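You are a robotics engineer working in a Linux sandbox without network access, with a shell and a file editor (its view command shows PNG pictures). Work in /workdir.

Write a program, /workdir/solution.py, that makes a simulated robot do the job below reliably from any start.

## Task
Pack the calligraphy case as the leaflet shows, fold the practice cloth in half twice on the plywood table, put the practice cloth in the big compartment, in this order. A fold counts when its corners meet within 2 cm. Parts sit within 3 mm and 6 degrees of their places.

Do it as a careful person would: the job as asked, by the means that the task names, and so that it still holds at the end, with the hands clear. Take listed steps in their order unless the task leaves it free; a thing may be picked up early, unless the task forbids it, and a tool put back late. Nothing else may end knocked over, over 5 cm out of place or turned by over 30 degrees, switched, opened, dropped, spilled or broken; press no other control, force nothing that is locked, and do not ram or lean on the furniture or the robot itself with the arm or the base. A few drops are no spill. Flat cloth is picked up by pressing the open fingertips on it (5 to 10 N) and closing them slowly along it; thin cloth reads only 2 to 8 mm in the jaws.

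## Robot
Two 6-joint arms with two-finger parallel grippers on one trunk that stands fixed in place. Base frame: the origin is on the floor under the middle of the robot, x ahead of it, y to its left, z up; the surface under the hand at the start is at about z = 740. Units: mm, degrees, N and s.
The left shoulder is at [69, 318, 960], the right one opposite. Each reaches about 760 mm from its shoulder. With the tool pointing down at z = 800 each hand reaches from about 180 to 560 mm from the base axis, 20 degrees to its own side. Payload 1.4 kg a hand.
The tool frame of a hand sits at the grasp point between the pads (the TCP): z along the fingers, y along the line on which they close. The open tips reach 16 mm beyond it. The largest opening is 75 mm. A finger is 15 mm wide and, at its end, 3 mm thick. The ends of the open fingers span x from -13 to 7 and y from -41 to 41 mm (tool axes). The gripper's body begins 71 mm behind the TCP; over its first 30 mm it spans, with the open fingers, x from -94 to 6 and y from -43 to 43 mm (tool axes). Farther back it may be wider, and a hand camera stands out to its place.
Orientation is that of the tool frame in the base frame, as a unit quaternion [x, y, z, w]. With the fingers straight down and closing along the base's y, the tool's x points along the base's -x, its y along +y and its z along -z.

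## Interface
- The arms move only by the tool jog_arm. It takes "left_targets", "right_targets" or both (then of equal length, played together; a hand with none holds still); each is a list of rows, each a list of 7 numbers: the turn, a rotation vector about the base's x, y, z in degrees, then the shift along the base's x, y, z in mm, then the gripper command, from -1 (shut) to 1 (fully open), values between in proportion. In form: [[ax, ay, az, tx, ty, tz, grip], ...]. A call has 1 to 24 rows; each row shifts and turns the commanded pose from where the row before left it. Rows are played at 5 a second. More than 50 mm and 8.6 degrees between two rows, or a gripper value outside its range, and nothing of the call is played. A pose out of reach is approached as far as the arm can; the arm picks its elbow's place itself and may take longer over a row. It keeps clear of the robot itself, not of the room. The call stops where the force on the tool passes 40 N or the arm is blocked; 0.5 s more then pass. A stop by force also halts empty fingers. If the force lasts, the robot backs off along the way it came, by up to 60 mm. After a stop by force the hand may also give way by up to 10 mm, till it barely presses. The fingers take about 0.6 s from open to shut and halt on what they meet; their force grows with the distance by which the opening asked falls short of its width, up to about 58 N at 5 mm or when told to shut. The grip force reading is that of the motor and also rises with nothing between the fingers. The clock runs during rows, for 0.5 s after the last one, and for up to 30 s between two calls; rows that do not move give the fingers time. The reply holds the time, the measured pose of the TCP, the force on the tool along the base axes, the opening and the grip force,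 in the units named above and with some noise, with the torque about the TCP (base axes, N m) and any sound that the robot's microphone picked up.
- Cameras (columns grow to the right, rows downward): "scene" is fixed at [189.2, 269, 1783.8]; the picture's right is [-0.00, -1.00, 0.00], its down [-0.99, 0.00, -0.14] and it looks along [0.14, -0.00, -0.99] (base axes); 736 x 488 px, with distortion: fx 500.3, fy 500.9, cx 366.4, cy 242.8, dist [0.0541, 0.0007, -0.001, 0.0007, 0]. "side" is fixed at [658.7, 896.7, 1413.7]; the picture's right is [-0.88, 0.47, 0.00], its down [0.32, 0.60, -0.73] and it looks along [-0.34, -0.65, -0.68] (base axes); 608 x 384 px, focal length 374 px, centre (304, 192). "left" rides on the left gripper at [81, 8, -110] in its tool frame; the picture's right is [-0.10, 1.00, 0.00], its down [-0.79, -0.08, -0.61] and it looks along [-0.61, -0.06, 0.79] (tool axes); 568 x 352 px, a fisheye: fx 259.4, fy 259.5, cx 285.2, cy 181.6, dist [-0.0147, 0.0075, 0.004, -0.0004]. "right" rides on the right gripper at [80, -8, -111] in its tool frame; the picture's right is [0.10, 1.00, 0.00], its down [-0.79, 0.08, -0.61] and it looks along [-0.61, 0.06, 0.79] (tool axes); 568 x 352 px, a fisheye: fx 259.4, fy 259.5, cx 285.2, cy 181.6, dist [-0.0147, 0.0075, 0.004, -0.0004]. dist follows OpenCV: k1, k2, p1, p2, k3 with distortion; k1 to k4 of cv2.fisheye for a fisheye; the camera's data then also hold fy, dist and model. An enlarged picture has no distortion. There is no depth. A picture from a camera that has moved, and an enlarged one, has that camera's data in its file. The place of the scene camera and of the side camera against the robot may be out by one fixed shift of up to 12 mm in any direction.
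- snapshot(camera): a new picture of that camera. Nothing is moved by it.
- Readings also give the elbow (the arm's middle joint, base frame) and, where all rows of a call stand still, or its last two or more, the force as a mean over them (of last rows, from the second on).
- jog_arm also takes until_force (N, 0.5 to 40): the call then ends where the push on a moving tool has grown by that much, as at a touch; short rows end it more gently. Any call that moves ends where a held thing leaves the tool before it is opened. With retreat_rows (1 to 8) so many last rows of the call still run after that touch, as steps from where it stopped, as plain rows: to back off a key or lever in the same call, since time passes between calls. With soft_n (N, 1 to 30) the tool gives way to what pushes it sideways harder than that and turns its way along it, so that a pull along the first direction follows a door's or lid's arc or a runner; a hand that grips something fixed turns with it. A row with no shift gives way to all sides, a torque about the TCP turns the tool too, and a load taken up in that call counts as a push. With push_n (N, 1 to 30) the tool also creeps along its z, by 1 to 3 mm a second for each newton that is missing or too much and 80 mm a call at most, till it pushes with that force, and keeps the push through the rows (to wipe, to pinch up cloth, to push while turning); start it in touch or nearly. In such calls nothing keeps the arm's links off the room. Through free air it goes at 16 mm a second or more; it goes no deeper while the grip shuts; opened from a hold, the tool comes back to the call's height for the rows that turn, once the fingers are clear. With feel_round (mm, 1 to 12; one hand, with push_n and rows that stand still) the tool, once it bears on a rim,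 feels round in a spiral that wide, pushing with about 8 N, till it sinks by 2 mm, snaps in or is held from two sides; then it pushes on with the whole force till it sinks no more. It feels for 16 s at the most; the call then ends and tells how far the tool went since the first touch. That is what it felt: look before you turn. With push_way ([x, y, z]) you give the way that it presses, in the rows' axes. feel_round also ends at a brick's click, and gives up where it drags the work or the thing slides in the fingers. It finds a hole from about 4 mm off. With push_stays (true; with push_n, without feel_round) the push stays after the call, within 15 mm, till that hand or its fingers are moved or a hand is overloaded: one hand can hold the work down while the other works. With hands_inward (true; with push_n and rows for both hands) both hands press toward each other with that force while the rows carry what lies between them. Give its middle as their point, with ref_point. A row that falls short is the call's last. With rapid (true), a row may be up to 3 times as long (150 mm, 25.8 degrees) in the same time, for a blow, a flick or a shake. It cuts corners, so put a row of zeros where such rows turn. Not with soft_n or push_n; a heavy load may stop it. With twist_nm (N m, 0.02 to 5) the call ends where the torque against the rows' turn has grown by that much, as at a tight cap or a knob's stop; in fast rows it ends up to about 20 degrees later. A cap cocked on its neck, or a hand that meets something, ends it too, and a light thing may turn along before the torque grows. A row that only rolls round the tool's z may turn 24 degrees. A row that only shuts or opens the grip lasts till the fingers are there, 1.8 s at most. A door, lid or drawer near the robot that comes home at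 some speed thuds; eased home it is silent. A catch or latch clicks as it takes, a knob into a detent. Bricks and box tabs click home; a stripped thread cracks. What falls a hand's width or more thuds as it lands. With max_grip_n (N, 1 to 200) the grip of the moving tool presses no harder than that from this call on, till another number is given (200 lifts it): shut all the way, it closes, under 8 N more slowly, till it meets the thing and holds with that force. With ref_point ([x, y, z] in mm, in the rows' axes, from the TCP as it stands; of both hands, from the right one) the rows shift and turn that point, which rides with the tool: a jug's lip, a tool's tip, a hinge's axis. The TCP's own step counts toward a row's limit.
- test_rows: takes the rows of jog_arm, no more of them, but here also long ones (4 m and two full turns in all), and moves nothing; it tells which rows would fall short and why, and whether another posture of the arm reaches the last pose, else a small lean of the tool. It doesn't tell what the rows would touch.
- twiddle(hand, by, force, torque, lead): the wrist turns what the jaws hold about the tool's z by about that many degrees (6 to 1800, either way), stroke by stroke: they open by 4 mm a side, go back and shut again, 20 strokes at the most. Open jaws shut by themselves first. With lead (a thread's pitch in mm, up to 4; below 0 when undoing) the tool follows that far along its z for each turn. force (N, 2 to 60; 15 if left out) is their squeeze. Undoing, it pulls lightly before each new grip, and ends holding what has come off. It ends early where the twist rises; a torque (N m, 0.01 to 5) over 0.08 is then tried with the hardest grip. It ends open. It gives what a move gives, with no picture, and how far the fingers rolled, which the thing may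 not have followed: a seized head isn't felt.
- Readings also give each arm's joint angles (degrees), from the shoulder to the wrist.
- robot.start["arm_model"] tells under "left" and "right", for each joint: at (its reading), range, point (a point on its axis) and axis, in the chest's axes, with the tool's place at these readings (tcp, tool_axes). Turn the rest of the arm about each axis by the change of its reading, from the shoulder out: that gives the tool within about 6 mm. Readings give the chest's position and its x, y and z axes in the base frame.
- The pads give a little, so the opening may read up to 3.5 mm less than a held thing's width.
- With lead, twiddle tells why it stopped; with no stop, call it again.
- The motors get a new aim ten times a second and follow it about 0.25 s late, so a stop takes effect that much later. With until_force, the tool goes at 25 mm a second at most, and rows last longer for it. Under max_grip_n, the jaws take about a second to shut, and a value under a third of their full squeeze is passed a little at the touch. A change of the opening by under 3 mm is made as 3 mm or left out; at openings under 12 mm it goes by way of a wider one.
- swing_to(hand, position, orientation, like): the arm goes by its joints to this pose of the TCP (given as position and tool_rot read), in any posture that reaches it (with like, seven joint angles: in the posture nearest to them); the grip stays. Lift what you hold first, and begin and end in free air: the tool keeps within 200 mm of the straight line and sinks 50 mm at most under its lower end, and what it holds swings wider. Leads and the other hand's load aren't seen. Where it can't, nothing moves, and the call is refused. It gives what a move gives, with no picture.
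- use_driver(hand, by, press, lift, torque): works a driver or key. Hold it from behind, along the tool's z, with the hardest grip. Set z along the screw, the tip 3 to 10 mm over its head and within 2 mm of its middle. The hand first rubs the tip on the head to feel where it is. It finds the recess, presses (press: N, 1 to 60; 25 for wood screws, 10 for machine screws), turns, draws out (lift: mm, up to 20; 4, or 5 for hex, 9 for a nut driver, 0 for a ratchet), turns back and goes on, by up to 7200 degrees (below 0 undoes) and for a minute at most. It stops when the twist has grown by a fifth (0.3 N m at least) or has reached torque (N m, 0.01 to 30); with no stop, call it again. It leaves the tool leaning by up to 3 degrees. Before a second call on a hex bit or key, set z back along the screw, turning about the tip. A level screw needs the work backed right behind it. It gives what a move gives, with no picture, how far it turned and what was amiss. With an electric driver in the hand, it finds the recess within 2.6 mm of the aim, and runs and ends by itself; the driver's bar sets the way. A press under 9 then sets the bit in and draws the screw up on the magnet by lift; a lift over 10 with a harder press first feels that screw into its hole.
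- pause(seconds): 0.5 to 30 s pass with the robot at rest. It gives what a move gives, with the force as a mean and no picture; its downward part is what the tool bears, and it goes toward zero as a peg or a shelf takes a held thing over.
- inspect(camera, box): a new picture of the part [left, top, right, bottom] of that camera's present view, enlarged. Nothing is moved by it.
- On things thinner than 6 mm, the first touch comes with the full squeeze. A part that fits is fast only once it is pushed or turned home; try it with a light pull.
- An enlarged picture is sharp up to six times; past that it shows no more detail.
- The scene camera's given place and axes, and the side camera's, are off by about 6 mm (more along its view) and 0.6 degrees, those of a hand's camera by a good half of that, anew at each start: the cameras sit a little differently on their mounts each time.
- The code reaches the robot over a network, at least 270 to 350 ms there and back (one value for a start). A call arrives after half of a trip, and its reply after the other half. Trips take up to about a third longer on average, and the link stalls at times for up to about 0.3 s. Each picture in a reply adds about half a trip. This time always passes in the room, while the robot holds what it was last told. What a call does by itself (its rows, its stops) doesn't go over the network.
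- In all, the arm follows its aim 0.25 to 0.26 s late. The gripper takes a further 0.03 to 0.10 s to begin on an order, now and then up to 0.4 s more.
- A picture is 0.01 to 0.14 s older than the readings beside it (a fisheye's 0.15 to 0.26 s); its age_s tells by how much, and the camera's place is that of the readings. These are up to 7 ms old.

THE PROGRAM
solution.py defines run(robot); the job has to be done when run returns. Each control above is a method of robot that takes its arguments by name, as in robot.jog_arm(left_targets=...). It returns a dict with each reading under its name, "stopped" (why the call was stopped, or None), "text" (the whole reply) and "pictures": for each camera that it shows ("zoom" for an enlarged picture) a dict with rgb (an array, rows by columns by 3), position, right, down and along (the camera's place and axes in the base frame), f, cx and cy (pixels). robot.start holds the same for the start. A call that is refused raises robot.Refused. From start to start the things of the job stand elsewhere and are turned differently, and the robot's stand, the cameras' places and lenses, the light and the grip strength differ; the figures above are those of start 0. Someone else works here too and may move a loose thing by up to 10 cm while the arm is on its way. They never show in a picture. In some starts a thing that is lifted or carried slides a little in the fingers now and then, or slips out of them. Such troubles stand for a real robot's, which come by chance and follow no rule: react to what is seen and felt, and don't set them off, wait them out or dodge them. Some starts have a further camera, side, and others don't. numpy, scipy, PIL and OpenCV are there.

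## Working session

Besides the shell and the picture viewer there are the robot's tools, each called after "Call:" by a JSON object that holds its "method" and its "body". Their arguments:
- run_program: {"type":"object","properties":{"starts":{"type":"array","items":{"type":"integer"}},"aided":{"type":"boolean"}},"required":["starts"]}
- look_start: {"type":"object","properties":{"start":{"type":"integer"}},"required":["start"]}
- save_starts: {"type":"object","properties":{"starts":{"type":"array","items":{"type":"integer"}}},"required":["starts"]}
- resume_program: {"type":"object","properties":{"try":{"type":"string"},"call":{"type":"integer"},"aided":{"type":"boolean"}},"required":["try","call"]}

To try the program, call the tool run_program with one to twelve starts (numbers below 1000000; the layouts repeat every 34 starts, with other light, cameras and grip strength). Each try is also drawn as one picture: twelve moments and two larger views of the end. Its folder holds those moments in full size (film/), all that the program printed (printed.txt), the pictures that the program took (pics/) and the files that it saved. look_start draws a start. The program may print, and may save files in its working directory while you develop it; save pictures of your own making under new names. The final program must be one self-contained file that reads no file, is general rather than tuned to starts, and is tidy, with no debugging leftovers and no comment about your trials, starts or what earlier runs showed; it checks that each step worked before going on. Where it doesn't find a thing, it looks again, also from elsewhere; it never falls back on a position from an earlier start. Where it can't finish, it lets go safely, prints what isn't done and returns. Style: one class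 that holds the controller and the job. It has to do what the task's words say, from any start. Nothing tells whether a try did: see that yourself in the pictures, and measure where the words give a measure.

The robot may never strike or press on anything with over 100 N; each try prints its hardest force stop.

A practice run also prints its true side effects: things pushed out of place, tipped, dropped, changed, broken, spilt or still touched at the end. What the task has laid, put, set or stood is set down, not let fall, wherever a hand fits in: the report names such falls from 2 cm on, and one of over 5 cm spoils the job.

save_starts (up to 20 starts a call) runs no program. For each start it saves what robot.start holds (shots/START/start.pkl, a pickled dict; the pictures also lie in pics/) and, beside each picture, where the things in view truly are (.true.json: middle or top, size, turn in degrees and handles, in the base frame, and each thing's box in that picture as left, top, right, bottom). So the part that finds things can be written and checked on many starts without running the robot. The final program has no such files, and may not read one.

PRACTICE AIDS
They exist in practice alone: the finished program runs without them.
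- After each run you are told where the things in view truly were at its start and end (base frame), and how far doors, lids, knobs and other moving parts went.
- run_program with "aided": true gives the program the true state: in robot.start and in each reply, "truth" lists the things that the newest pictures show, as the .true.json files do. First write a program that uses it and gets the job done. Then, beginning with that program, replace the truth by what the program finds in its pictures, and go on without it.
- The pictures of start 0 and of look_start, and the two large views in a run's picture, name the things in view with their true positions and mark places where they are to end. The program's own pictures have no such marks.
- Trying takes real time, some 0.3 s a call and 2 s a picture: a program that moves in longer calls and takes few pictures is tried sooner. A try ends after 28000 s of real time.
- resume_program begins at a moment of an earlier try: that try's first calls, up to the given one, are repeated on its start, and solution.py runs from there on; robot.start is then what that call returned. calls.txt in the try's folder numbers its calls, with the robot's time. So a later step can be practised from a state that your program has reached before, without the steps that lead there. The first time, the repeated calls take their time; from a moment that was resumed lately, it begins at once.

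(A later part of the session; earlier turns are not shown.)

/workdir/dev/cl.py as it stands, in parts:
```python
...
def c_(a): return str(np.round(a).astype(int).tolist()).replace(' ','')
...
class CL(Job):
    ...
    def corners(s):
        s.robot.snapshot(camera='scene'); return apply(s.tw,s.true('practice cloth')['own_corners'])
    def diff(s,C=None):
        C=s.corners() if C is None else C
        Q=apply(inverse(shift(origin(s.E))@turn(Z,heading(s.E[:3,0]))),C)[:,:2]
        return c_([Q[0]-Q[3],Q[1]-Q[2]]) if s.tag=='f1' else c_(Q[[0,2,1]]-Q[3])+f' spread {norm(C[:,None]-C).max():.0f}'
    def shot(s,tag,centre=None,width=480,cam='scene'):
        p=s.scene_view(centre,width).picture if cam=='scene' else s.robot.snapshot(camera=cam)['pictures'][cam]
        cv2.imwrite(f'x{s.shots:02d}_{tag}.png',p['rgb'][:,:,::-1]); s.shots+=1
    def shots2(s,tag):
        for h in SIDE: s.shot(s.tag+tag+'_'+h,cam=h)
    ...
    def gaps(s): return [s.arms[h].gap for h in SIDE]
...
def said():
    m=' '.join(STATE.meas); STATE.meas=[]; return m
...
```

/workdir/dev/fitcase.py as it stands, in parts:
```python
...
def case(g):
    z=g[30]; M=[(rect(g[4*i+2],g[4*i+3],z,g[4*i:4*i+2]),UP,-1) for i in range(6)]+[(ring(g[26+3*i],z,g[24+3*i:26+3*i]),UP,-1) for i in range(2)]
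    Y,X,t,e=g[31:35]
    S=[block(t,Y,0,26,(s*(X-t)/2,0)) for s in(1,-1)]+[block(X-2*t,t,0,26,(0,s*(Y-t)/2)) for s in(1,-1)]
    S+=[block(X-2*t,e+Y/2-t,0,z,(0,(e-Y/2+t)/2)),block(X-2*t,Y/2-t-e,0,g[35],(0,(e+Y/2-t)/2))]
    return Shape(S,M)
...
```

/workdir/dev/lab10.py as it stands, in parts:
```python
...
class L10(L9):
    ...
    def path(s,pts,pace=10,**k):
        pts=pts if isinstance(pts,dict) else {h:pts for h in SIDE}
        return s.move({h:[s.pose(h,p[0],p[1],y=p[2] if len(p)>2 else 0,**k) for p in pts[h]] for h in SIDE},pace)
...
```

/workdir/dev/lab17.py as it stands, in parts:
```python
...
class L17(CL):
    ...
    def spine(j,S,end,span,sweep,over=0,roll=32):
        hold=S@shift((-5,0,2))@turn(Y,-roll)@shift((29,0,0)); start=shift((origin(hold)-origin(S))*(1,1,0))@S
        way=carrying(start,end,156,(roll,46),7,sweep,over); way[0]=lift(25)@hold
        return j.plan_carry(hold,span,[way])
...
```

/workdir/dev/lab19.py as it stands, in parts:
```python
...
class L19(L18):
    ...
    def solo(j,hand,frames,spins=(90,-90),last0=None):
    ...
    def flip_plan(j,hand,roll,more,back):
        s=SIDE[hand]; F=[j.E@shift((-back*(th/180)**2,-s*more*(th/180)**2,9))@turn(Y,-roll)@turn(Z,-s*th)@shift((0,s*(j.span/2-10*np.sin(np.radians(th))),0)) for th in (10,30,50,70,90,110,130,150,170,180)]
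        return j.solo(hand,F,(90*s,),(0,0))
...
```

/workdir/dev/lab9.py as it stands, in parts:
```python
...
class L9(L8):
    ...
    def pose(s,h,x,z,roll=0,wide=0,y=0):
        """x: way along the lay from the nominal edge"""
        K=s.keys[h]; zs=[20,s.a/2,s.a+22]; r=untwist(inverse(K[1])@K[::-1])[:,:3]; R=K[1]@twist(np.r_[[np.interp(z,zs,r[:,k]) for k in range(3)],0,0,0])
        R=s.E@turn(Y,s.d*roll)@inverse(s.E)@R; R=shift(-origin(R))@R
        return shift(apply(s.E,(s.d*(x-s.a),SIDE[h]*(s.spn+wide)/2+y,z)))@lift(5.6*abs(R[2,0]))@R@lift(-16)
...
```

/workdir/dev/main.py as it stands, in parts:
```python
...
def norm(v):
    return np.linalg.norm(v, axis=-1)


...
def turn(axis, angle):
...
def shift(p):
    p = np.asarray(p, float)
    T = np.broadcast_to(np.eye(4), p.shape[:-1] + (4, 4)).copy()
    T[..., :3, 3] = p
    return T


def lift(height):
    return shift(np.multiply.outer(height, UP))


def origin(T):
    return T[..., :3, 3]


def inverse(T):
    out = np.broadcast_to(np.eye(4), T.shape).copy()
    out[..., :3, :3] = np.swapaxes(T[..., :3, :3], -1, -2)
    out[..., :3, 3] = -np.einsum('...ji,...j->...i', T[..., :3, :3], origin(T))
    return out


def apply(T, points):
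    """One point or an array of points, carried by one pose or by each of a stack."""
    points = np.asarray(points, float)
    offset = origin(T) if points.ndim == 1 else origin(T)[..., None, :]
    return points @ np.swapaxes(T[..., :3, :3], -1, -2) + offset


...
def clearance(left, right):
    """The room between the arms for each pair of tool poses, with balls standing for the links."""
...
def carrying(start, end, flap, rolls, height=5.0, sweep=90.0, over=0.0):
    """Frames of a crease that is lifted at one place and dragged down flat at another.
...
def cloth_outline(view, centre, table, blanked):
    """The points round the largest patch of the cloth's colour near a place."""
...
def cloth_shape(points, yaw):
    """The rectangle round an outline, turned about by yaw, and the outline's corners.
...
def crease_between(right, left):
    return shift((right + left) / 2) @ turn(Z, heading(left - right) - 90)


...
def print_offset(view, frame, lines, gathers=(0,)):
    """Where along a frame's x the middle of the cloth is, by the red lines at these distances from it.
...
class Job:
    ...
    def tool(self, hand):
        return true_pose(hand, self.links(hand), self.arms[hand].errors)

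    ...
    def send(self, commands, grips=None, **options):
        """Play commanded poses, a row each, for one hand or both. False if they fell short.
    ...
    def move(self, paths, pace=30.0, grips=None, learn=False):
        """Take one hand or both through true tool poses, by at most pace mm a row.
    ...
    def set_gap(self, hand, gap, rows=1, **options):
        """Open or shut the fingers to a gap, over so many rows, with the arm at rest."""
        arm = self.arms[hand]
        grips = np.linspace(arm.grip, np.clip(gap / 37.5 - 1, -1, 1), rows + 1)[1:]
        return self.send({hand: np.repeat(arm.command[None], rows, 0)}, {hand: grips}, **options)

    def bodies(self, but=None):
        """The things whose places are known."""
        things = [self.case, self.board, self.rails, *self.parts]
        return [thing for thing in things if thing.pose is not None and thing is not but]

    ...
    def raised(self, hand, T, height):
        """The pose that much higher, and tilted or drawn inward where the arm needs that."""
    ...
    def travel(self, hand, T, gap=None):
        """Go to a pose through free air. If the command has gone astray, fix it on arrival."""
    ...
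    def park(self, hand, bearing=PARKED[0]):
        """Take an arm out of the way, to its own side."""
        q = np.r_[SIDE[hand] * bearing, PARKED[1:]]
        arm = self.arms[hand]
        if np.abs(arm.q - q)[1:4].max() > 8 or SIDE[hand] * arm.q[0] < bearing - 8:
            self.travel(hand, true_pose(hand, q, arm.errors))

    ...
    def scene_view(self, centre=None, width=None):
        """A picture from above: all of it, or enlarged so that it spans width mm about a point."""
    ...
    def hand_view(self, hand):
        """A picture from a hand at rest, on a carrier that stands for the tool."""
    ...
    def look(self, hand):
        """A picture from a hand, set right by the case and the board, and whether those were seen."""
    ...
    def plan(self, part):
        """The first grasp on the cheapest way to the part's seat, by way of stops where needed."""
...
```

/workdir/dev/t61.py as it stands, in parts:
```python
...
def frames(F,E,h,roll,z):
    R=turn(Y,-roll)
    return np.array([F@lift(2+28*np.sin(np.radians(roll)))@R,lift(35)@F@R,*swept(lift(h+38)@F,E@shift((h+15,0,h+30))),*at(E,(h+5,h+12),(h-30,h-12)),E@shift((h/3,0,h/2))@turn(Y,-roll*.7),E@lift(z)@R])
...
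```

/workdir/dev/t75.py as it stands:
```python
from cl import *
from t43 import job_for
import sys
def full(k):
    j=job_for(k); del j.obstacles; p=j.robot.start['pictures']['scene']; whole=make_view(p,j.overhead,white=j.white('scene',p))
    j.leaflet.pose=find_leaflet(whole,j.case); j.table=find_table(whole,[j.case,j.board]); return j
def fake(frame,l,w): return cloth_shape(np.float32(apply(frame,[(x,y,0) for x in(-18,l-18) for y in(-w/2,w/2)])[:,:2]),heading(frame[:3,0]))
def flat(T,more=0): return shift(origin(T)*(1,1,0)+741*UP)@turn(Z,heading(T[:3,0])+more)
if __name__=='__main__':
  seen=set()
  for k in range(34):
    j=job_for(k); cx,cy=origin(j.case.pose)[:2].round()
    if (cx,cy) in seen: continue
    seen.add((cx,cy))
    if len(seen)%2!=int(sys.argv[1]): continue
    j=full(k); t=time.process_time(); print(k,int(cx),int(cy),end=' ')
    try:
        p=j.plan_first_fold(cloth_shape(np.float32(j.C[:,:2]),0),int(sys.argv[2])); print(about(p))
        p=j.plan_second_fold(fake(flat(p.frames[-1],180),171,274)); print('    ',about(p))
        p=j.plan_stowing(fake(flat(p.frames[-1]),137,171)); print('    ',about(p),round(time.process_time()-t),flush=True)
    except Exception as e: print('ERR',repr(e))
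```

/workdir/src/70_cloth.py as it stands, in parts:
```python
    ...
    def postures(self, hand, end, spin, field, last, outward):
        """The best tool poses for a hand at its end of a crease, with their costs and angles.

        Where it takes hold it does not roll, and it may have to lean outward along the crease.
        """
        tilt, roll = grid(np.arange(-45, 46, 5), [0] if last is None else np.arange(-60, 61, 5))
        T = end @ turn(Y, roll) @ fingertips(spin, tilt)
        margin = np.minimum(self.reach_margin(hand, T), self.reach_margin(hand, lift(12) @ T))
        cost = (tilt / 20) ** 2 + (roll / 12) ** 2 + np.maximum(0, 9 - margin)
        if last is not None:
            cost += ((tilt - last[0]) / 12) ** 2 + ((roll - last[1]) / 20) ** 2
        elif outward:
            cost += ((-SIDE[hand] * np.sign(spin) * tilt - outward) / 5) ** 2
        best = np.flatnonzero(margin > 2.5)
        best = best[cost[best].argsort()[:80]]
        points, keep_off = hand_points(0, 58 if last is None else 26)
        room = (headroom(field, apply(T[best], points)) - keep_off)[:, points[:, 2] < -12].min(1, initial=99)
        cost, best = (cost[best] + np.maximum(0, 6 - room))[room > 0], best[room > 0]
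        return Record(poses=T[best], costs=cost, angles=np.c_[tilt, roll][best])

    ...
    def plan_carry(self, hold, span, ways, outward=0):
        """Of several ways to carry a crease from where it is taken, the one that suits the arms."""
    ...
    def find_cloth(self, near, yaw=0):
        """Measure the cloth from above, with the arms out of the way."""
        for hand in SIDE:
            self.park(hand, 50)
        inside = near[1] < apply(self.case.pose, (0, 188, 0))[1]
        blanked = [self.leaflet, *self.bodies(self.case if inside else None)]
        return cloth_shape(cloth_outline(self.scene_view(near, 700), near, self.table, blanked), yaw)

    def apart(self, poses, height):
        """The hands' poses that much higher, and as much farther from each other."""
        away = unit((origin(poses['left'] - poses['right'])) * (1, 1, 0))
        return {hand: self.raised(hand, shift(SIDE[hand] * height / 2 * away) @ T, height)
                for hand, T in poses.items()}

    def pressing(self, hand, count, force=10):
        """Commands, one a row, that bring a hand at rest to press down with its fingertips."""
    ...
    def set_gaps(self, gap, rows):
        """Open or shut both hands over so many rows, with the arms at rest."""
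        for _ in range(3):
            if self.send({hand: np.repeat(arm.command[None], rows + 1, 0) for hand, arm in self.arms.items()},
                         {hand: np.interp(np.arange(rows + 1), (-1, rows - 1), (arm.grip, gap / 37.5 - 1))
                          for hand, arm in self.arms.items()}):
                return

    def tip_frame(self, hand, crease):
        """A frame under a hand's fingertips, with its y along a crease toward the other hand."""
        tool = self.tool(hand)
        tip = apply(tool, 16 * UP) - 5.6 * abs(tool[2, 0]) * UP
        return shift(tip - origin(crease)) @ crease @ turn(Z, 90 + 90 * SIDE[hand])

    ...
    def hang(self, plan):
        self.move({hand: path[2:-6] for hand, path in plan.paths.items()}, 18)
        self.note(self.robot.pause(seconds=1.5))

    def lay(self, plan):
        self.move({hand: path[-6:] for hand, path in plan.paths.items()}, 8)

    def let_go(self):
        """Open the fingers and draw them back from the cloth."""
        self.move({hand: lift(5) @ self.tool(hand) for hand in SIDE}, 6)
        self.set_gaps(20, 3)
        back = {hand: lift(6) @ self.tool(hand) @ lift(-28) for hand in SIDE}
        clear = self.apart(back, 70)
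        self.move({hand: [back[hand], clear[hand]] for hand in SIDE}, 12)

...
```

View /workdir/view/a.png

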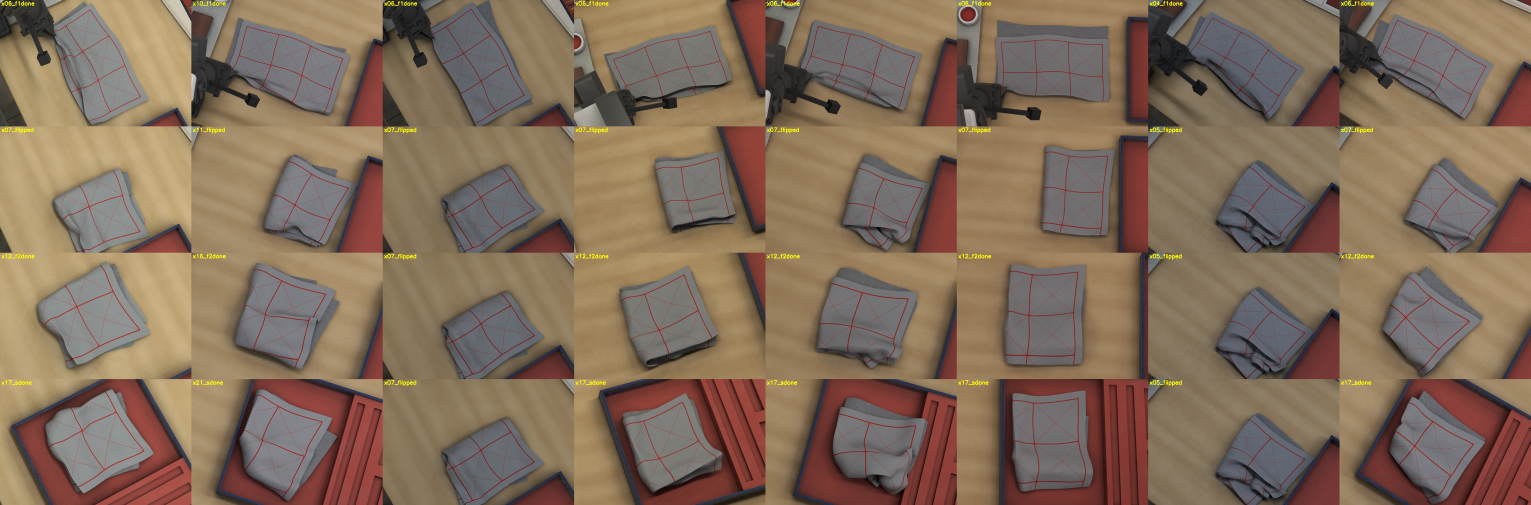

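```bash
cd /workdir
sed -i 's/tilt, roll = grid(np.arange(-45, 46, 5)/tilt, roll = grid(np.arange(-45, 46, 5)/' src/70_cloth.py
cat > dev/lab20.py <<'E'
from lab19 import *
class L20(L19):
    def rub2(j,gap,hands=SIDE,way=None,film=False):
        """close or open while pressing; way = shift of the hands meanwhile"""
        g0={h:j.arms[h].gap for h in hands}; n=1+int(max(abs(g-gap) for g in g0.values())/6); k=0; tries=0
        base={h:j.pressing(h,4) for h in hands}; j.send(base); base={h:j.arms[h].command for h in hands}
        while k<n and tries<12:
            ks=np.arange(k+1,min(n,k+2)+1) if film else np.arange(k+1,n+1); f=ks/n
            ok=j.send({h:shift(np.outer(f,way if way is not None else (0,0,0)))@lift(.3*(ks%2))@base[h] for h in hands},{h:np.clip((g0[h]+(gap-g0[h])*f)/37.5-1,-1,1) for h in hands})
            if film:
                for h in hands: j.shot(f'close{ks[-1]}_'+h,cam=h)
            if ok: k=ks[-1]
            else:
                tries+=1; j.send({h:j.pressing(h,4) for h in hands},{h:np.full(4,j.arms[h].gap/37.5-1) for h in hands}); k=max(k,int(n*np.mean([(g0[h]-j.arms[h].gap)/(g0[h]-gap) for h in hands])))
                base={h:shift(-k/n*np.array(way if way is not None else (0,0,0)))@j.arms[h].command for h in hands}
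    def rowcheck(j,crease):
        R=[M.print_offset(j.hand_view(h),j.tip_frame(h,crease),(79,158),np.arange(10,50,1.)) for h in SIDE]; log('##   row',said(),j.gaps())
        return all(abs(r.offset)<4 and 20<r.gather<28 for r in R)
    def pinch1(self, plan, gap):
        crease, poses = plan.frames[0], {hand: path[0] for hand, path in plan.paths.items()}
        for hand, T in self.apart(poses, 80).items():
            self.travel(hand, T, gap); self.look(hand)
        self.move({hand: [self.raised(hand, T, 40), lift(25) @ T, lift(8) @ T] for hand, T in poses.items()},10, learn=True)
        for again in range(3):
          for attempt in range(4):
            self.move(poses, 4)
            self.send({hand: self.pressing(hand, 4) for hand in SIDE})
            steps = {}
            for hand in SIDE:
                view = self.hand_view(hand); frame = self.tip_frame(hand, crease)
                steps[hand] = frame[:3, :2] @ (M.print_offset(view, frame, (0,79)).offset,0)
            off = [np.abs(step @ crease[:3, :2]) / (2, 3) for step in steps.values()]
            if np.max(off) <= 1 or attempt == 3: break
            self.move({hand: lift(10) @ self.tool(hand) for hand in SIDE}, 6)
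            poses = {hand: shift(steps[hand]) @ T for hand, T in poses.items()}
            self.move({hand: [lift(14) @ T, lift(8) @ T] for hand, T in poses.items()}, 6)
          said(); self.rub2(0,film=not again)
          if self.rowcheck(crease) or again==2: break
          self.rub2(72); self.move({hand: lift(10) @ self.tool(hand) for hand in SIDE}, 6); self.shots2('reopened'); self.set_gaps(gap,1); self.move({hand: [lift(14) @ T, lift(8) @ T] for hand, T in poses.items()}, 6)
        self.move({hand: [lift(2) @ self.tool(hand), lift(25) @ poses[hand]] for hand in SIDE}, 8)
    def first(j,span,xs,gap,dy=0):
        j.tag='f1'; c=j.find_cloth(origin(j.case.pose)+(16,359,0)); hold=crease_between(*c.corners.mean(0))@shift((0,dy,0)); cx,cy=origin(j.case.pose)[:2]; j.only={'left':90}
        j.plan=plan=j.plan_carry(hold,span,[carrying(hold,shift((xs,cy+364,741)),176-gap/2,(0,40))]); j.only={}; j.E=flat(plan.frames[-1]); log('## gap',gap,'force',j.force); j.span=span
        j.pinch1(plan,gap); j.hang(plan)
        for again in range(3):
            H=j.corners(); t=c_(apply(j.tool('left'),16*UP)[2]-H[:,2]); j.lay(plan); C=j.corners(); log('##   hang',t,j.diff(H),'laid',j.diff(C))
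            if norm(C[:2]-C[[3,2]]).max()<10 or again==2: break
            j.move({h:p[[-2,-3,-4,-5,-7]] for h,p in plan.paths.items()},16); j.robot.pause(seconds=1)
    def flip(j,roll,more,back):
        j.tag='f2'; j.off('right'); j.park('right',30); j.shot('f1done',origin(j.E)+(70,0,0),460); P=None
        for again in range(3):
            Q=j.flip_plan('left',roll,more,back).poses
            if P is not None: j.move({'left':[P[-2],*P[-3:2:-1]]},14)
            j.move({'left':Q[(0 if P is None else 4):-1]},12); j.move({'left':Q[-1]},5); P=Q
            C=j.corners(); e=(C[[0,3]].mean(0)-C[[1,2]].mean(0))[:2]; log('##   flip',round(back),round(more),j.diff(C))
            if norm(e)<5: break
            back+=e[0]; more+=e[1]
        j.shot('held',origin(j.E)+(70,-40,0),400); j.shot('heldcam',cam='left'); j.off('left')
        for h in SIDE: j.park(h,50)
        j.shot('flipped',origin(j.E)+(70,-40,0),400); log('##   flipped',j.diff())
    def quarter(j,near):
        pts=cloth_outline(j.scene_view(near,600),near,j.table,[j.leaflet,*j.bodies()]); c=cloth_shape(pts,0); F=c.frame; Q=apply(inverse(F),np.c_[pts,0*pts[:,0]+741])
        sp=[Q[np.abs(Q[:,1]-y)<10,0].min() for y in (-45,35)]; x=-c.size[0]/2; ro=Q[np.abs(Q[:,0]-x-30)<12,1].max(); side=Q[np.abs(Q[:,0]-x-35)<15,1].min(); log('##   size',c_(c.size),'spine',c_(sp),'roll',round(ro),'side',round(side))
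        return Record(frame=F,spine=sp,roll=ro,side=side)
    def both_plan(j,q,end,mode,sweep,over=0):
        p=Record(mode=mode,q=q); deep={'slide':20,'edge':44}[mode]
        L=np.array((q.spine[1]+20,q.roll-20,0)); R=np.array((q.spine[0]+deep,q.side+22,0)); mid=np.array((R[0],(L[1]+R[1])/2,0)); span=L[1]-R[1]; p.span=span
        start=q.frame@shift(mid); way=carrying(start,end@shift((deep,0,0)),171-deep+3,(0,1e-9),8,sweep,over); n=len(way)
        psi=np.r_[20,55,np.full(n-8,70),65,60,45,25,15,0]; r0={'slide':50,'edge':8}[mode]; rr=np.r_[r0,(r0+40)/2,np.full(n-2,40)]
        FL=[W@shift((-(deep-20)*np.cos(np.radians(a)),span/2,(deep-20)*np.sin(np.radians(a))))@turn(Z,-90)@turn(Y,-50)@turn(Z,a) for W,a in zip(way,psi)]
        FR=[W@shift((0,-span/2,0))@turn(Y,-a) for W,a in zip(way,rr)]
        hl=q.frame@shift((L[0],q.roll,0))@turn(Z,-90)@shift((10,0,-.5))@turn(Y,-50)@shift((16,0,0))
        if mode=='slide': hr=q.frame@shift(R-.5*UP)@turn(Y,-50)@shift((20,0,0))
        else: hr=q.frame@shift((q.spine[0]-6,R[1],-1))@turn(Y,-8)@shift((25,0,0))
        best=Record(cost=np.inf)
        for sl in (90,-90):
            for sr in (90,-90):
                try: a=j.solo('left',[hl,*FL],(sl,)); b=j.solo('right',[hr,*FR],(sr,))
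                except RuntimeError: continue
                room=np.diag(clearance(np.array(a.poses),np.array(b.poses))); cost=a.cost+b.cost+np.maximum(0,25-room).sum()
                if cost<best.cost: best=Record(cost=cost,left=a,right=b,room=room)
        if not np.isfinite(best.cost): raise RuntimeError('no both')
        p.paths={'left':np.array(best.left.poses),'right':np.array(best.right.poses)}; p.end=end; p.way=way
        p.about=f'{mode} c{best.cost:.0f} span {span:.0f} sp {best.left.spin},{best.right.spin} room {c_(best.room[[0,2,-6,-1]])} L{c_(np.array(best.left.angles)[[0,-6,-1]])} R{c_(np.array(best.right.angles)[[0,-6,-1]])}'
        return p
    def take_roll(j,p):
        T=p.paths['left'][0]; back=lambda d,u:shift(d*p.q.frame[:3,1]+u*UP)@T
        j.travel('left',j.raised('left',back(60,0),70),32); j.look('left')
        j.move({'left':[back(40,25),back(32,10),back(28,4)]},10,learn=True); j.move({'left':back(24,0)},4); j.move({'left':T},14); j.set_gap('left',0,4)
    def carry3(j,p,tag):
        j.tag=tag; log('##',tag,p.about); F=p.q.frame[:3,:3]; T=p.paths['right'][0]; at=lambda *d:shift(F@np.array(d))@T
        if p.mode=='slide':
            j.take_roll(p); j.move({'left':[lift(2)@j.tool('left'),p.paths['left'][1],lift(22)@p.paths['left'][1]]},8); d=p.span-55
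            j.travel('right',j.raised('right',at(-60,0,0),70),40); j.look('right')
            j.move({'right':[at(-50,d/2,25),at(-42,d,10),at(-38,d,4)]},10,learn=True); j.move({'right':at(-34,d,0)},4); j.shot(tag+'before',cam='right')
            j.move({'right':at(6,d,0)},8); j.shot(tag+'in',cam='right'); j.move({'right':at(4,0,0),'left':p.paths['left'][1]},6); j.shot(tag+'slid',cam='right')
            j.move({'right':shift(-F@(np.cos(np.radians(50)),0,np.sin(np.radians(50)))*14)@at(4,0,0)},4,{'right':-1.})
        else:
            j.travel('right',j.raised('right',T,80),50); j.look('right'); j.move({'right':[j.raised('right',T,35),lift(18)@T,lift(8)@T]},10,learn=True); j.move({'right':T},4); j.shot(tag+'before',cam='right')
            j.rub2(0,['right'],F@(27,0,0)); j.shot(tag+'in',cam='right'); j.take_roll(p); j.shot(tag+'slid',cam='right')
        j.move({h:[lift(2)@j.tool(h),p.paths[h][1]] for h in SIDE},8); g=j.gaps(); j.shot(tag+'up',cam='right'); log('##   lifted',g,j.diff())
        j.hang(p); H=j.corners(); log('##   hang',c_(apply(j.tool('right'),16*UP)[2]-H[:,2]),j.diff(H)); j.lay(p); j.let_go()
        for h in SIDE: j.park(h,50)
        j.shot(tag+'done',origin(p.end@shift((80,0,0))),340); log('##   free',j.diff())
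E
cat > dev/t83.py <<'E'
from lab20 import *
from t75 import full
for k in (3,9,7,16):
  j=full(k); j.__class__=L20; cx,cy=origin(j.case.pose)[:2]
  q=Record(frame=shift((410,cy+296,741)),spine=[-88,-88],roll=72,side=-72)
  for mode in ('slide','edge'):
    for end,sw,ov in ((shift((330,cy+310,741)),90,0),(j.case.pose@shift((-92,95,5)),55,12)):
      try:
        p=j.both_plan(q,end,mode,sw,ov); print(k,p.about)
      except Exception as e: print(k,mode,repr(e))
    T=shift((0,p.span-55,0))@p.paths['right'][0]; print('   entry room',clearance((lift(22)@p.paths['left'][1])[None],T[None]))
E
cd dev; time python t83.py
```

```text
3 slide c19 span 102 sp 90,90 room [67,38,35,45] L[[0,0],[0,-10],[5,5]] R[[20,0],[10,-5],[5,0]]
3 slide c66 span 102 sp 90,90 room [67,38,27,-3] L[[0,0],[0,0],[5,25]] R[[20,0],[5,0],[0,5]]
   entry room [[18.64]]
3 edge c77 span 102 sp 90,90 room [27,-6,41,40] L[[0,0],[0,-10],[0,0]] R[[0,0],[10,-5],[5,0]]
3 edge c203 span 102 sp 90,90 room [27,-6,11,-7] L[[0,0],[0,0],[5,25]] R[[0,0],[0,0],[0,0]]
   entry room [[-23.63]]
9 slide c103 span 102 sp 90,90 room [67,38,-9,45] L[[0,0],[15,-5],[5,5]] R[[20,0],[5,0],[5,0]]
9 slide c169 span 102 sp 90,90 room [67,38,20,-5] L[[0,0],[5,5],[0,25]] R[[20,0],[5,0],[-5,25]]
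   entry room [[18.64]]
9 edge c248 span 102 sp 90,90 room [27,-6,-19,28] L[[0,0],[10,-10],[5,5]] R[[0,0],[0,0],[0,0]]
9 edge c188 span 102 sp 90,90 room [27,-6,26,-15] L[[0,0],[-5,5],[0,25]] R[[0,0],[0,0],[-5,10]]
   entry room [[-23.63]]
7 slide c38 span 102 sp 90,90 room [67,38,58,45] L[[0,0],[5,-15],[5,5]] R[[20,0],[25,-15],[5,0]]
7 slide c57 span 102 sp 90,90 room [67,38,27,13] L[[0,0],[0,0],[0,25]] R[[20,0],[5,0],[5,25]]
   entry room [[18.64]]
7 edge c46 span 102 sp 90,90 room [48,10,60,38] L[[0,0],[10,-10],[5,5]] R[[10,0],[25,-15],[5,0]]
7 edge c63 span 102 sp 90,90 room [48,10,25,0] L[[0,0],[0,0],[0,25]] R[[10,0],[5,0],[0,10]]
   entry room [[nan]]
16 slide c19 span 102 sp 90,90 room [67,38,35,45] L[[0,0],[0,-10],[5,5]] R[[20,0],[10,-5],[5,0]]
16 slide RuntimeError('no both')
   entry room [[18.64]]
16 edge c77 span 102 sp 90,90 room [27,-6,41,40] L[[0,0],[0,-10],[0,0]] R[[0,0],[10,-5],[5,0]]
16 edge c338 span 102 sp 90,90 room [27,-6,-23,-7] L[[0,0],[10,-15],[5,25]] R[[0,0],[0,0],[0,0]]
   entry room [[-23.63]]
real	0m11.533s
user	0m10.850s
sys	0m0.519s
```

```bash
cd /workdir; ls; ls src dev | head -150; wc -l src/*; cat solution.py; cat dev/lab20.py
```

```text
dev
old
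pics
runs
shots
solution.py
src
start0
view
dev:
V.pkl
V2.pkl
__pycache__
ba.py
build.py
cam.py
cl.py
colours.pkl
crop.py
data.py
ed.py
exp.py
fitcase.py
fr.py
g.py
kin.py
l.py
lab.py
lab10.py
lab11.py
lab12.py
lab13.py
lab14.py
lab15.py
lab16.py
lab17.py
lab18.py
lab19.py
lab20.py
lab3.py
lab4.py
lab5.py
lab6.py
lab7.py
lab8.py
lab9.py
lg.sh
m.py
main.py
mont.py
moved.py
o.txt
o1.txt
o2.txt
rig.py
rp.py
s7.py
sol_pack.py
t1.py
t10.py
t11.py
t12.py
t13.py
t14.py
t15.py
t16.py
t17.py
t18.py
t19.py
t2.py
t20.py
t21.py
t22.py
t23.py
t24.py
t25.py
t26.py
t27.py
t28.py
t29.py
t3.py
t30.py
t31.py
t32.py
t33.py
t34.py
t35.py
t36.py
t4.py
t40.py
t41.py
t42.py
t43.py
t44.py
t45.py
t46.py
t47.py
t48.py
t49.py
t5.py
t50.py
t51.py
t52.py
t53.py
t6.py
t60.py
t61.py
t7.py
t70.py
t71.py
t72.py
t73.py
t74.py
t75.py
t76.py
t77.py
t78.py
t79.py
t8.py
t80.py
t81.py
t82.py
t83.py
t84.py
t9.py
trace_.py
truth.py
vis.py
why.py
world.py
zm.py

src:
10_geometry.py
20_vision.py
30_things.py
35_ground.py
37_search.py
38_cloth_model.py
40_control.py
50_find.py
60_parts.py
70_cloth.py
   190 src/10_geometry.py
   296 src/20_vision.py
   192 src/30_things.py
    60 src/35_ground.py
   269 src/37_search.py
   128 src/38_cloth_model.py
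   373 src/40_control.py
    75 src/50_find.py
   343 src/60_parts.py
   198 src/70_cloth.py
  2124 total
import sys; sys.path.insert(0,'/workdir/dev')
from lab19 import *
def work(j):
    j.setup(); n=start_number()//34%8; cx,cy=origin(j.case.pose)[:2]
    j.first(220,340,(69,64)[n//4]); j.flip('left',46,17,8)
    k=dict(zip(('roll','gap','depth'),((50,32,10),(50,32,22),(62,36,16),(40,40,10))[n%4])); log('##',k)
    S=j.find_roll('left',origin(j.E)+(70,-70,0))
    j.carry1('left',j.roll_plan('left',S,shift((410,cy+400,741))@turn(Z,-90),'hang',sweep=60,**k),'f2')
    S=j.find_roll('left',np.array((410,cy+340,741)))
    j.carry1('left',j.roll_plan('left',S,j.stow_end('left'),'hang',sweep=50,over=12,**k),'s')
def run(robot): guard(robot,work,L19)
from lab19 import *
class L20(L19):
    def rub2(j,gap,hands=SIDE,way=None,film=False):
        """close or open while pressing; way = shift of the hands meanwhile"""
        g0={h:j.arms[h].gap for h in hands}; n=1+int(max(abs(g-gap) for g in g0.values())/6); k=0; tries=0
        base={h:j.pressing(h,4) for h in hands}; j.send(base); base={h:j.arms[h].command for h in hands}
        while k<n and tries<12:
            ks=np.arange(k+1,min(n,k+2)+1) if film else np.arange(k+1,n+1); f=ks/n
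            ok=j.send({h:shift(np.outer(f,way if way is not None else (0,0,0)))@lift(.3*(ks%2))@base[h] for h in hands},{h:np.clip((g0[h]+(gap-g0[h])*f)/37.5-1,-1,1) for h in hands})
            if film:
                for h in hands: j.shot(f'close{ks[-1]}_'+h,cam=h)
            if ok: k=ks[-1]
            else:
                tries+=1; j.send({h:j.pressing(h,4) for h in hands},{h:np.full(4,j.arms[h].gap/37.5-1) for h in hands}); k=max(k,int(n*np.mean([(g0[h]-j.arms[h].gap)/(g0[h]-gap) for h in hands])))
                base={h:shift(-k/n*np.array(way if way is not None else (0,0,0)))@j.arms[h].command for h in hands}
    def rowcheck(j,crease):
        R=[M.print_offset(j.hand_view(h),j.tip_frame(h,crease),(79,158),np.arange(10,50,1.)) for h in SIDE]; log('##   row',said(),j.gaps())
        return all(abs(r.offset)<4 and 20<r.gather<28 for r in R)
    def pinch1(self, plan, gap):
        crease, poses = plan.frames[0], {hand: path[0] for hand, path in plan.paths.items()}
        for hand, T in self.apart(poses, 80).items():
            self.travel(hand, T, gap); self.look(hand)
        self.move({hand: [self.raised(hand, T, 40), lift(25) @ T, lift(8) @ T] for hand, T in poses.items()},10, learn=True)
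        for again in range(3):
          for attempt in range(4):
            self.move(poses, 4)
            self.send({hand: self.pressing(hand, 4) for hand in SIDE})
            steps = {}
            for hand in SIDE:
                view = self.hand_view(hand); frame = self.tip_frame(hand, crease)
                steps[hand] = frame[:3, :2] @ (M.print_offset(view, frame, (0,79)).offset,0)
            off = [np.abs(step @ crease[:3, :2]) / (2, 3) for step in steps.values()]
            if np.max(off) <= 1 or attempt == 3: break
            self.move({hand: lift(10) @ self.tool(hand) for hand in SIDE}, 6)
            poses = {hand: shift(steps[hand]) @ T for hand, T in poses.items()}
            self.move({hand: [lift(14) @ T, lift(8) @ T] for hand, T in poses.items()}, 6)
          said(); self.rub2(0,film=not again)
          if self.rowcheck(crease) or again==2: break
          self.rub2(72); self.move({hand: lift(10) @ self.tool(hand) for hand in SIDE}, 6); self.shots2('reopened'); self.set_gaps(gap,1); self.move({hand: [lift(14) @ T, lift(8) @ T] for hand, T in poses.items()}, 6)
        self.move({hand: [lift(2) @ self.tool(hand), lift(25) @ poses[hand]] for hand in SIDE}, 8)
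    def first(j,span,xs,gap,dy=0):
        j.tag='f1'; c=j.find_cloth(origin(j.case.pose)+(16,359,0)); hold=crease_between(*c.corners.mean(0))@shift((0,dy,0)); cx,cy=origin(j.case.pose)[:2]; j.only={'left':90}
        j.plan=plan=j.plan_carry(hold,span,[carrying(hold,shift((xs,cy+364,741)),176-gap/2,(0,40))]); j.only={}; j.E=flat(plan.frames[-1]); log('## gap',gap,'force',j.force); j.span=span
        j.pinch1(plan,gap); j.hang(plan)
        for again in range(3):
            H=j.corners(); t=c_(apply(j.tool('left'),16*UP)[2]-H[:,2]); j.lay(plan); C=j.corners(); log('##   hang',t,j.diff(H),'laid',j.diff(C))
            if norm(C[:2]-C[[3,2]]).max()<10 or again==2: break
            j.move({h:p[[-2,-3,-4,-5,-7]] for h,p in plan.paths.items()},16); j.robot.pause(seconds=1)
    def flip(j,roll,more,back):
        j.tag='f2'; j.off('right'); j.park('right',30); j.shot('f1done',origin(j.E)+(70,0,0),460); P=None
        for again in range(3):
            Q=j.flip_plan('left',roll,more,back).poses
            if P is not None: j.move({'left':[P[-2],*P[-3:2:-1]]},14)
            j.move({'left':Q[(0 if P is None else 4):-1]},12); j.move({'left':Q[-1]},5); P=Q
            C=j.corners(); e=(C[[0,3]].mean(0)-C[[1,2]].mean(0))[:2]; log('##   flip',round(back),round(more),j.diff(C))
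            if norm(e)<5: break
            back+=e[0]; more+=e[1]
        j.shot('held',origin(j.E)+(70,-40,0),400); j.shot('heldcam',cam='left'); j.off('left')
        for h in SIDE: j.park(h,50)
        j.shot('flipped',origin(j.E)+(70,-40,0),400); log('##   flipped',j.diff())
    def quarter(j,near):
        pts=cloth_outline(j.scene_view(near,600),near,j.table,[j.leaflet,*j.bodies()]); c=cloth_shape(pts,0); F=c.frame; Q=apply(inverse(F),np.c_[pts,0*pts[:,0]+741])
        sp=[Q[np.abs(Q[:,1]-y)<10,0].min() for y in (-45,35)]; x=-c.size[0]/2; ro=Q[np.abs(Q[:,0]-x-30)<12,1].max(); side=Q[np.abs(Q[:,0]-x-35)<15,1].min(); log('##   size',c_(c.size),'spine',c_(sp),'roll',round(ro),'side',round(side))
        return Record(frame=F,spine=sp,roll=ro,side=side)
    def both_plan(j,q,end,mode,sweep,over=0):
        p=Record(mode=mode,q=q); deep={'slide':20,'edge':44}[mode]
        L=np.array((q.spine[1]+20,q.roll-20,0)); R=np.array((q.spine[0]+deep,q.side+22,0)); mid=np.array((R[0],(L[1]+R[1])/2,0)); span=L[1]-R[1]; p.span=span
        start=q.frame@shift(mid); way=carrying(start,end@shift((deep,0,0)),171-deep+3,(0,1e-9),8,sweep,over); n=len(way)
        psi=np.r_[20,55,np.full(n-8,70),65,60,45,25,15,0]; r0={'slide':50,'edge':8}[mode]; rr=np.r_[r0,(r0+40)/2,np.full(n-2,40)]
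        FL=[W@shift((-(deep-20)*np.cos(np.radians(a)),span/2,(deep-20)*np.sin(np.radians(a))))@turn(Z,-90)@turn(Y,-50)@turn(Z,a) for W,a in zip(way,psi)]
        FR=[W@shift((0,-span/2,0))@turn(Y,-a) for W,a in zip(way,rr)]
        hl=q.frame@shift((L[0],q.roll,0))@turn(Z,-90)@shift((10,0,-.5))@turn(Y,-50)@shift((16,0,0))
        if mode=='slide': hr=q.frame@shift(R-.5*UP)@turn(Y,-50)@shift((20,0,0))
        else: hr=q.frame@shift((q.spine[0]-6,R[1],-1))@turn(Y,-8)@shift((25,0,0))
        best=Record(cost=np.inf)
        for sl in (90,-90):
            for sr in (90,-90):
                try: a=j.solo('left',[hl,*FL],(sl,)); b=j.solo('right',[hr,*FR],(sr,))
                except RuntimeError: continue
                room=np.diag(clearance(np.array(a.poses),np.array(b.poses))); cost=a.cost+b.cost+np.maximum(0,25-room).sum()
                if cost<best.cost: best=Record(cost=cost,left=a,right=b,room=room)
        if not np.isfinite(best.cost): raise RuntimeError('no both')
        p.paths={'left':np.array(best.left.poses),'right':np.array(best.right.poses)}; p.end=end; p.way=way
        p.about=f'{mode} c{best.cost:.0f} span {span:.0f} sp {best.left.spin},{best.right.spin} room {c_(best.room[[0,2,-6,-1]])} L{c_(np.array(best.left.angles)[[0,-6,-1]])} R{c_(np.array(best.right.angles)[[0,-6,-1]])}'
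        return p
    def take_roll(j,p):
        T=p.paths['left'][0]; back=lambda d,u:shift(d*p.q.frame[:3,1]+u*UP)@T
        j.travel('left',j.raised('left',back(60,0),70),32); j.look('left')
        j.move({'left':[back(40,25),back(32,10),back(28,4)]},10,learn=True); j.move({'left':back(24,0)},4); j.move({'left':T},14); j.set_gap('left',0,4)
    def carry3(j,p,tag):
        j.tag=tag; log('##',tag,p.about); F=p.q.frame[:3,:3]; T=p.paths['right'][0]; at=lambda *d:shift(F@np.array(d))@T
        if p.mode=='slide':
            j.take_roll(p); j.move({'left':[lift(2)@j.tool('left'),p.paths['left'][1],lift(22)@p.paths['left'][1]]},8); d=p.span-55
            j.travel('right',j.raised('right',at(-60,0,0),70),40); j.look('right')
            j.move({'right':[at(-50,d/2,25),at(-42,d,10),at(-38,d,4)]},10,learn=True); j.move({'right':at(-34,d,0)},4); j.shot(tag+'before',cam='right')
            j.move({'right':at(6,d,0)},8); j.shot(tag+'in',cam='right'); j.move({'right':at(4,0,0),'left':p.paths['left'][1]},6); j.shot(tag+'slid',cam='right')
            j.move({'right':shift(-F@(np.cos(np.radians(50)),0,np.sin(np.radians(50)))*14)@at(4,0,0)},4,{'right':-1.})
        else:
            j.travel('right',j.raised('right',T,80),50); j.look('right'); j.move({'right':[j.raised('right',T,35),lift(18)@T,lift(8)@T]},10,learn=True); j.move({'right':T},4); j.shot(tag+'before',cam='right')
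            j.rub2(0,['right'],F@(27,0,0)); j.shot(tag+'in',cam='right'); j.take_roll(p); j.shot(tag+'slid',cam='right')
        j.move({h:[lift(2)@j.tool(h),p.paths[h][1]] for h in SIDE},8); g=j.gaps(); j.shot(tag+'up',cam='right'); log('##   lifted',g,j.diff())
        j.hang(p); H=j.corners(); log('##   hang',c_(apply(j.tool('right'),16*UP)[2]-H[:,2]),j.diff(H)); j.lay(p); j.let_go()
        for h in SIDE: j.park(h,50)
        j.shot(tag+'done',origin(p.end@shift((80,0,0))),340); log('##   free',j.diff())
```

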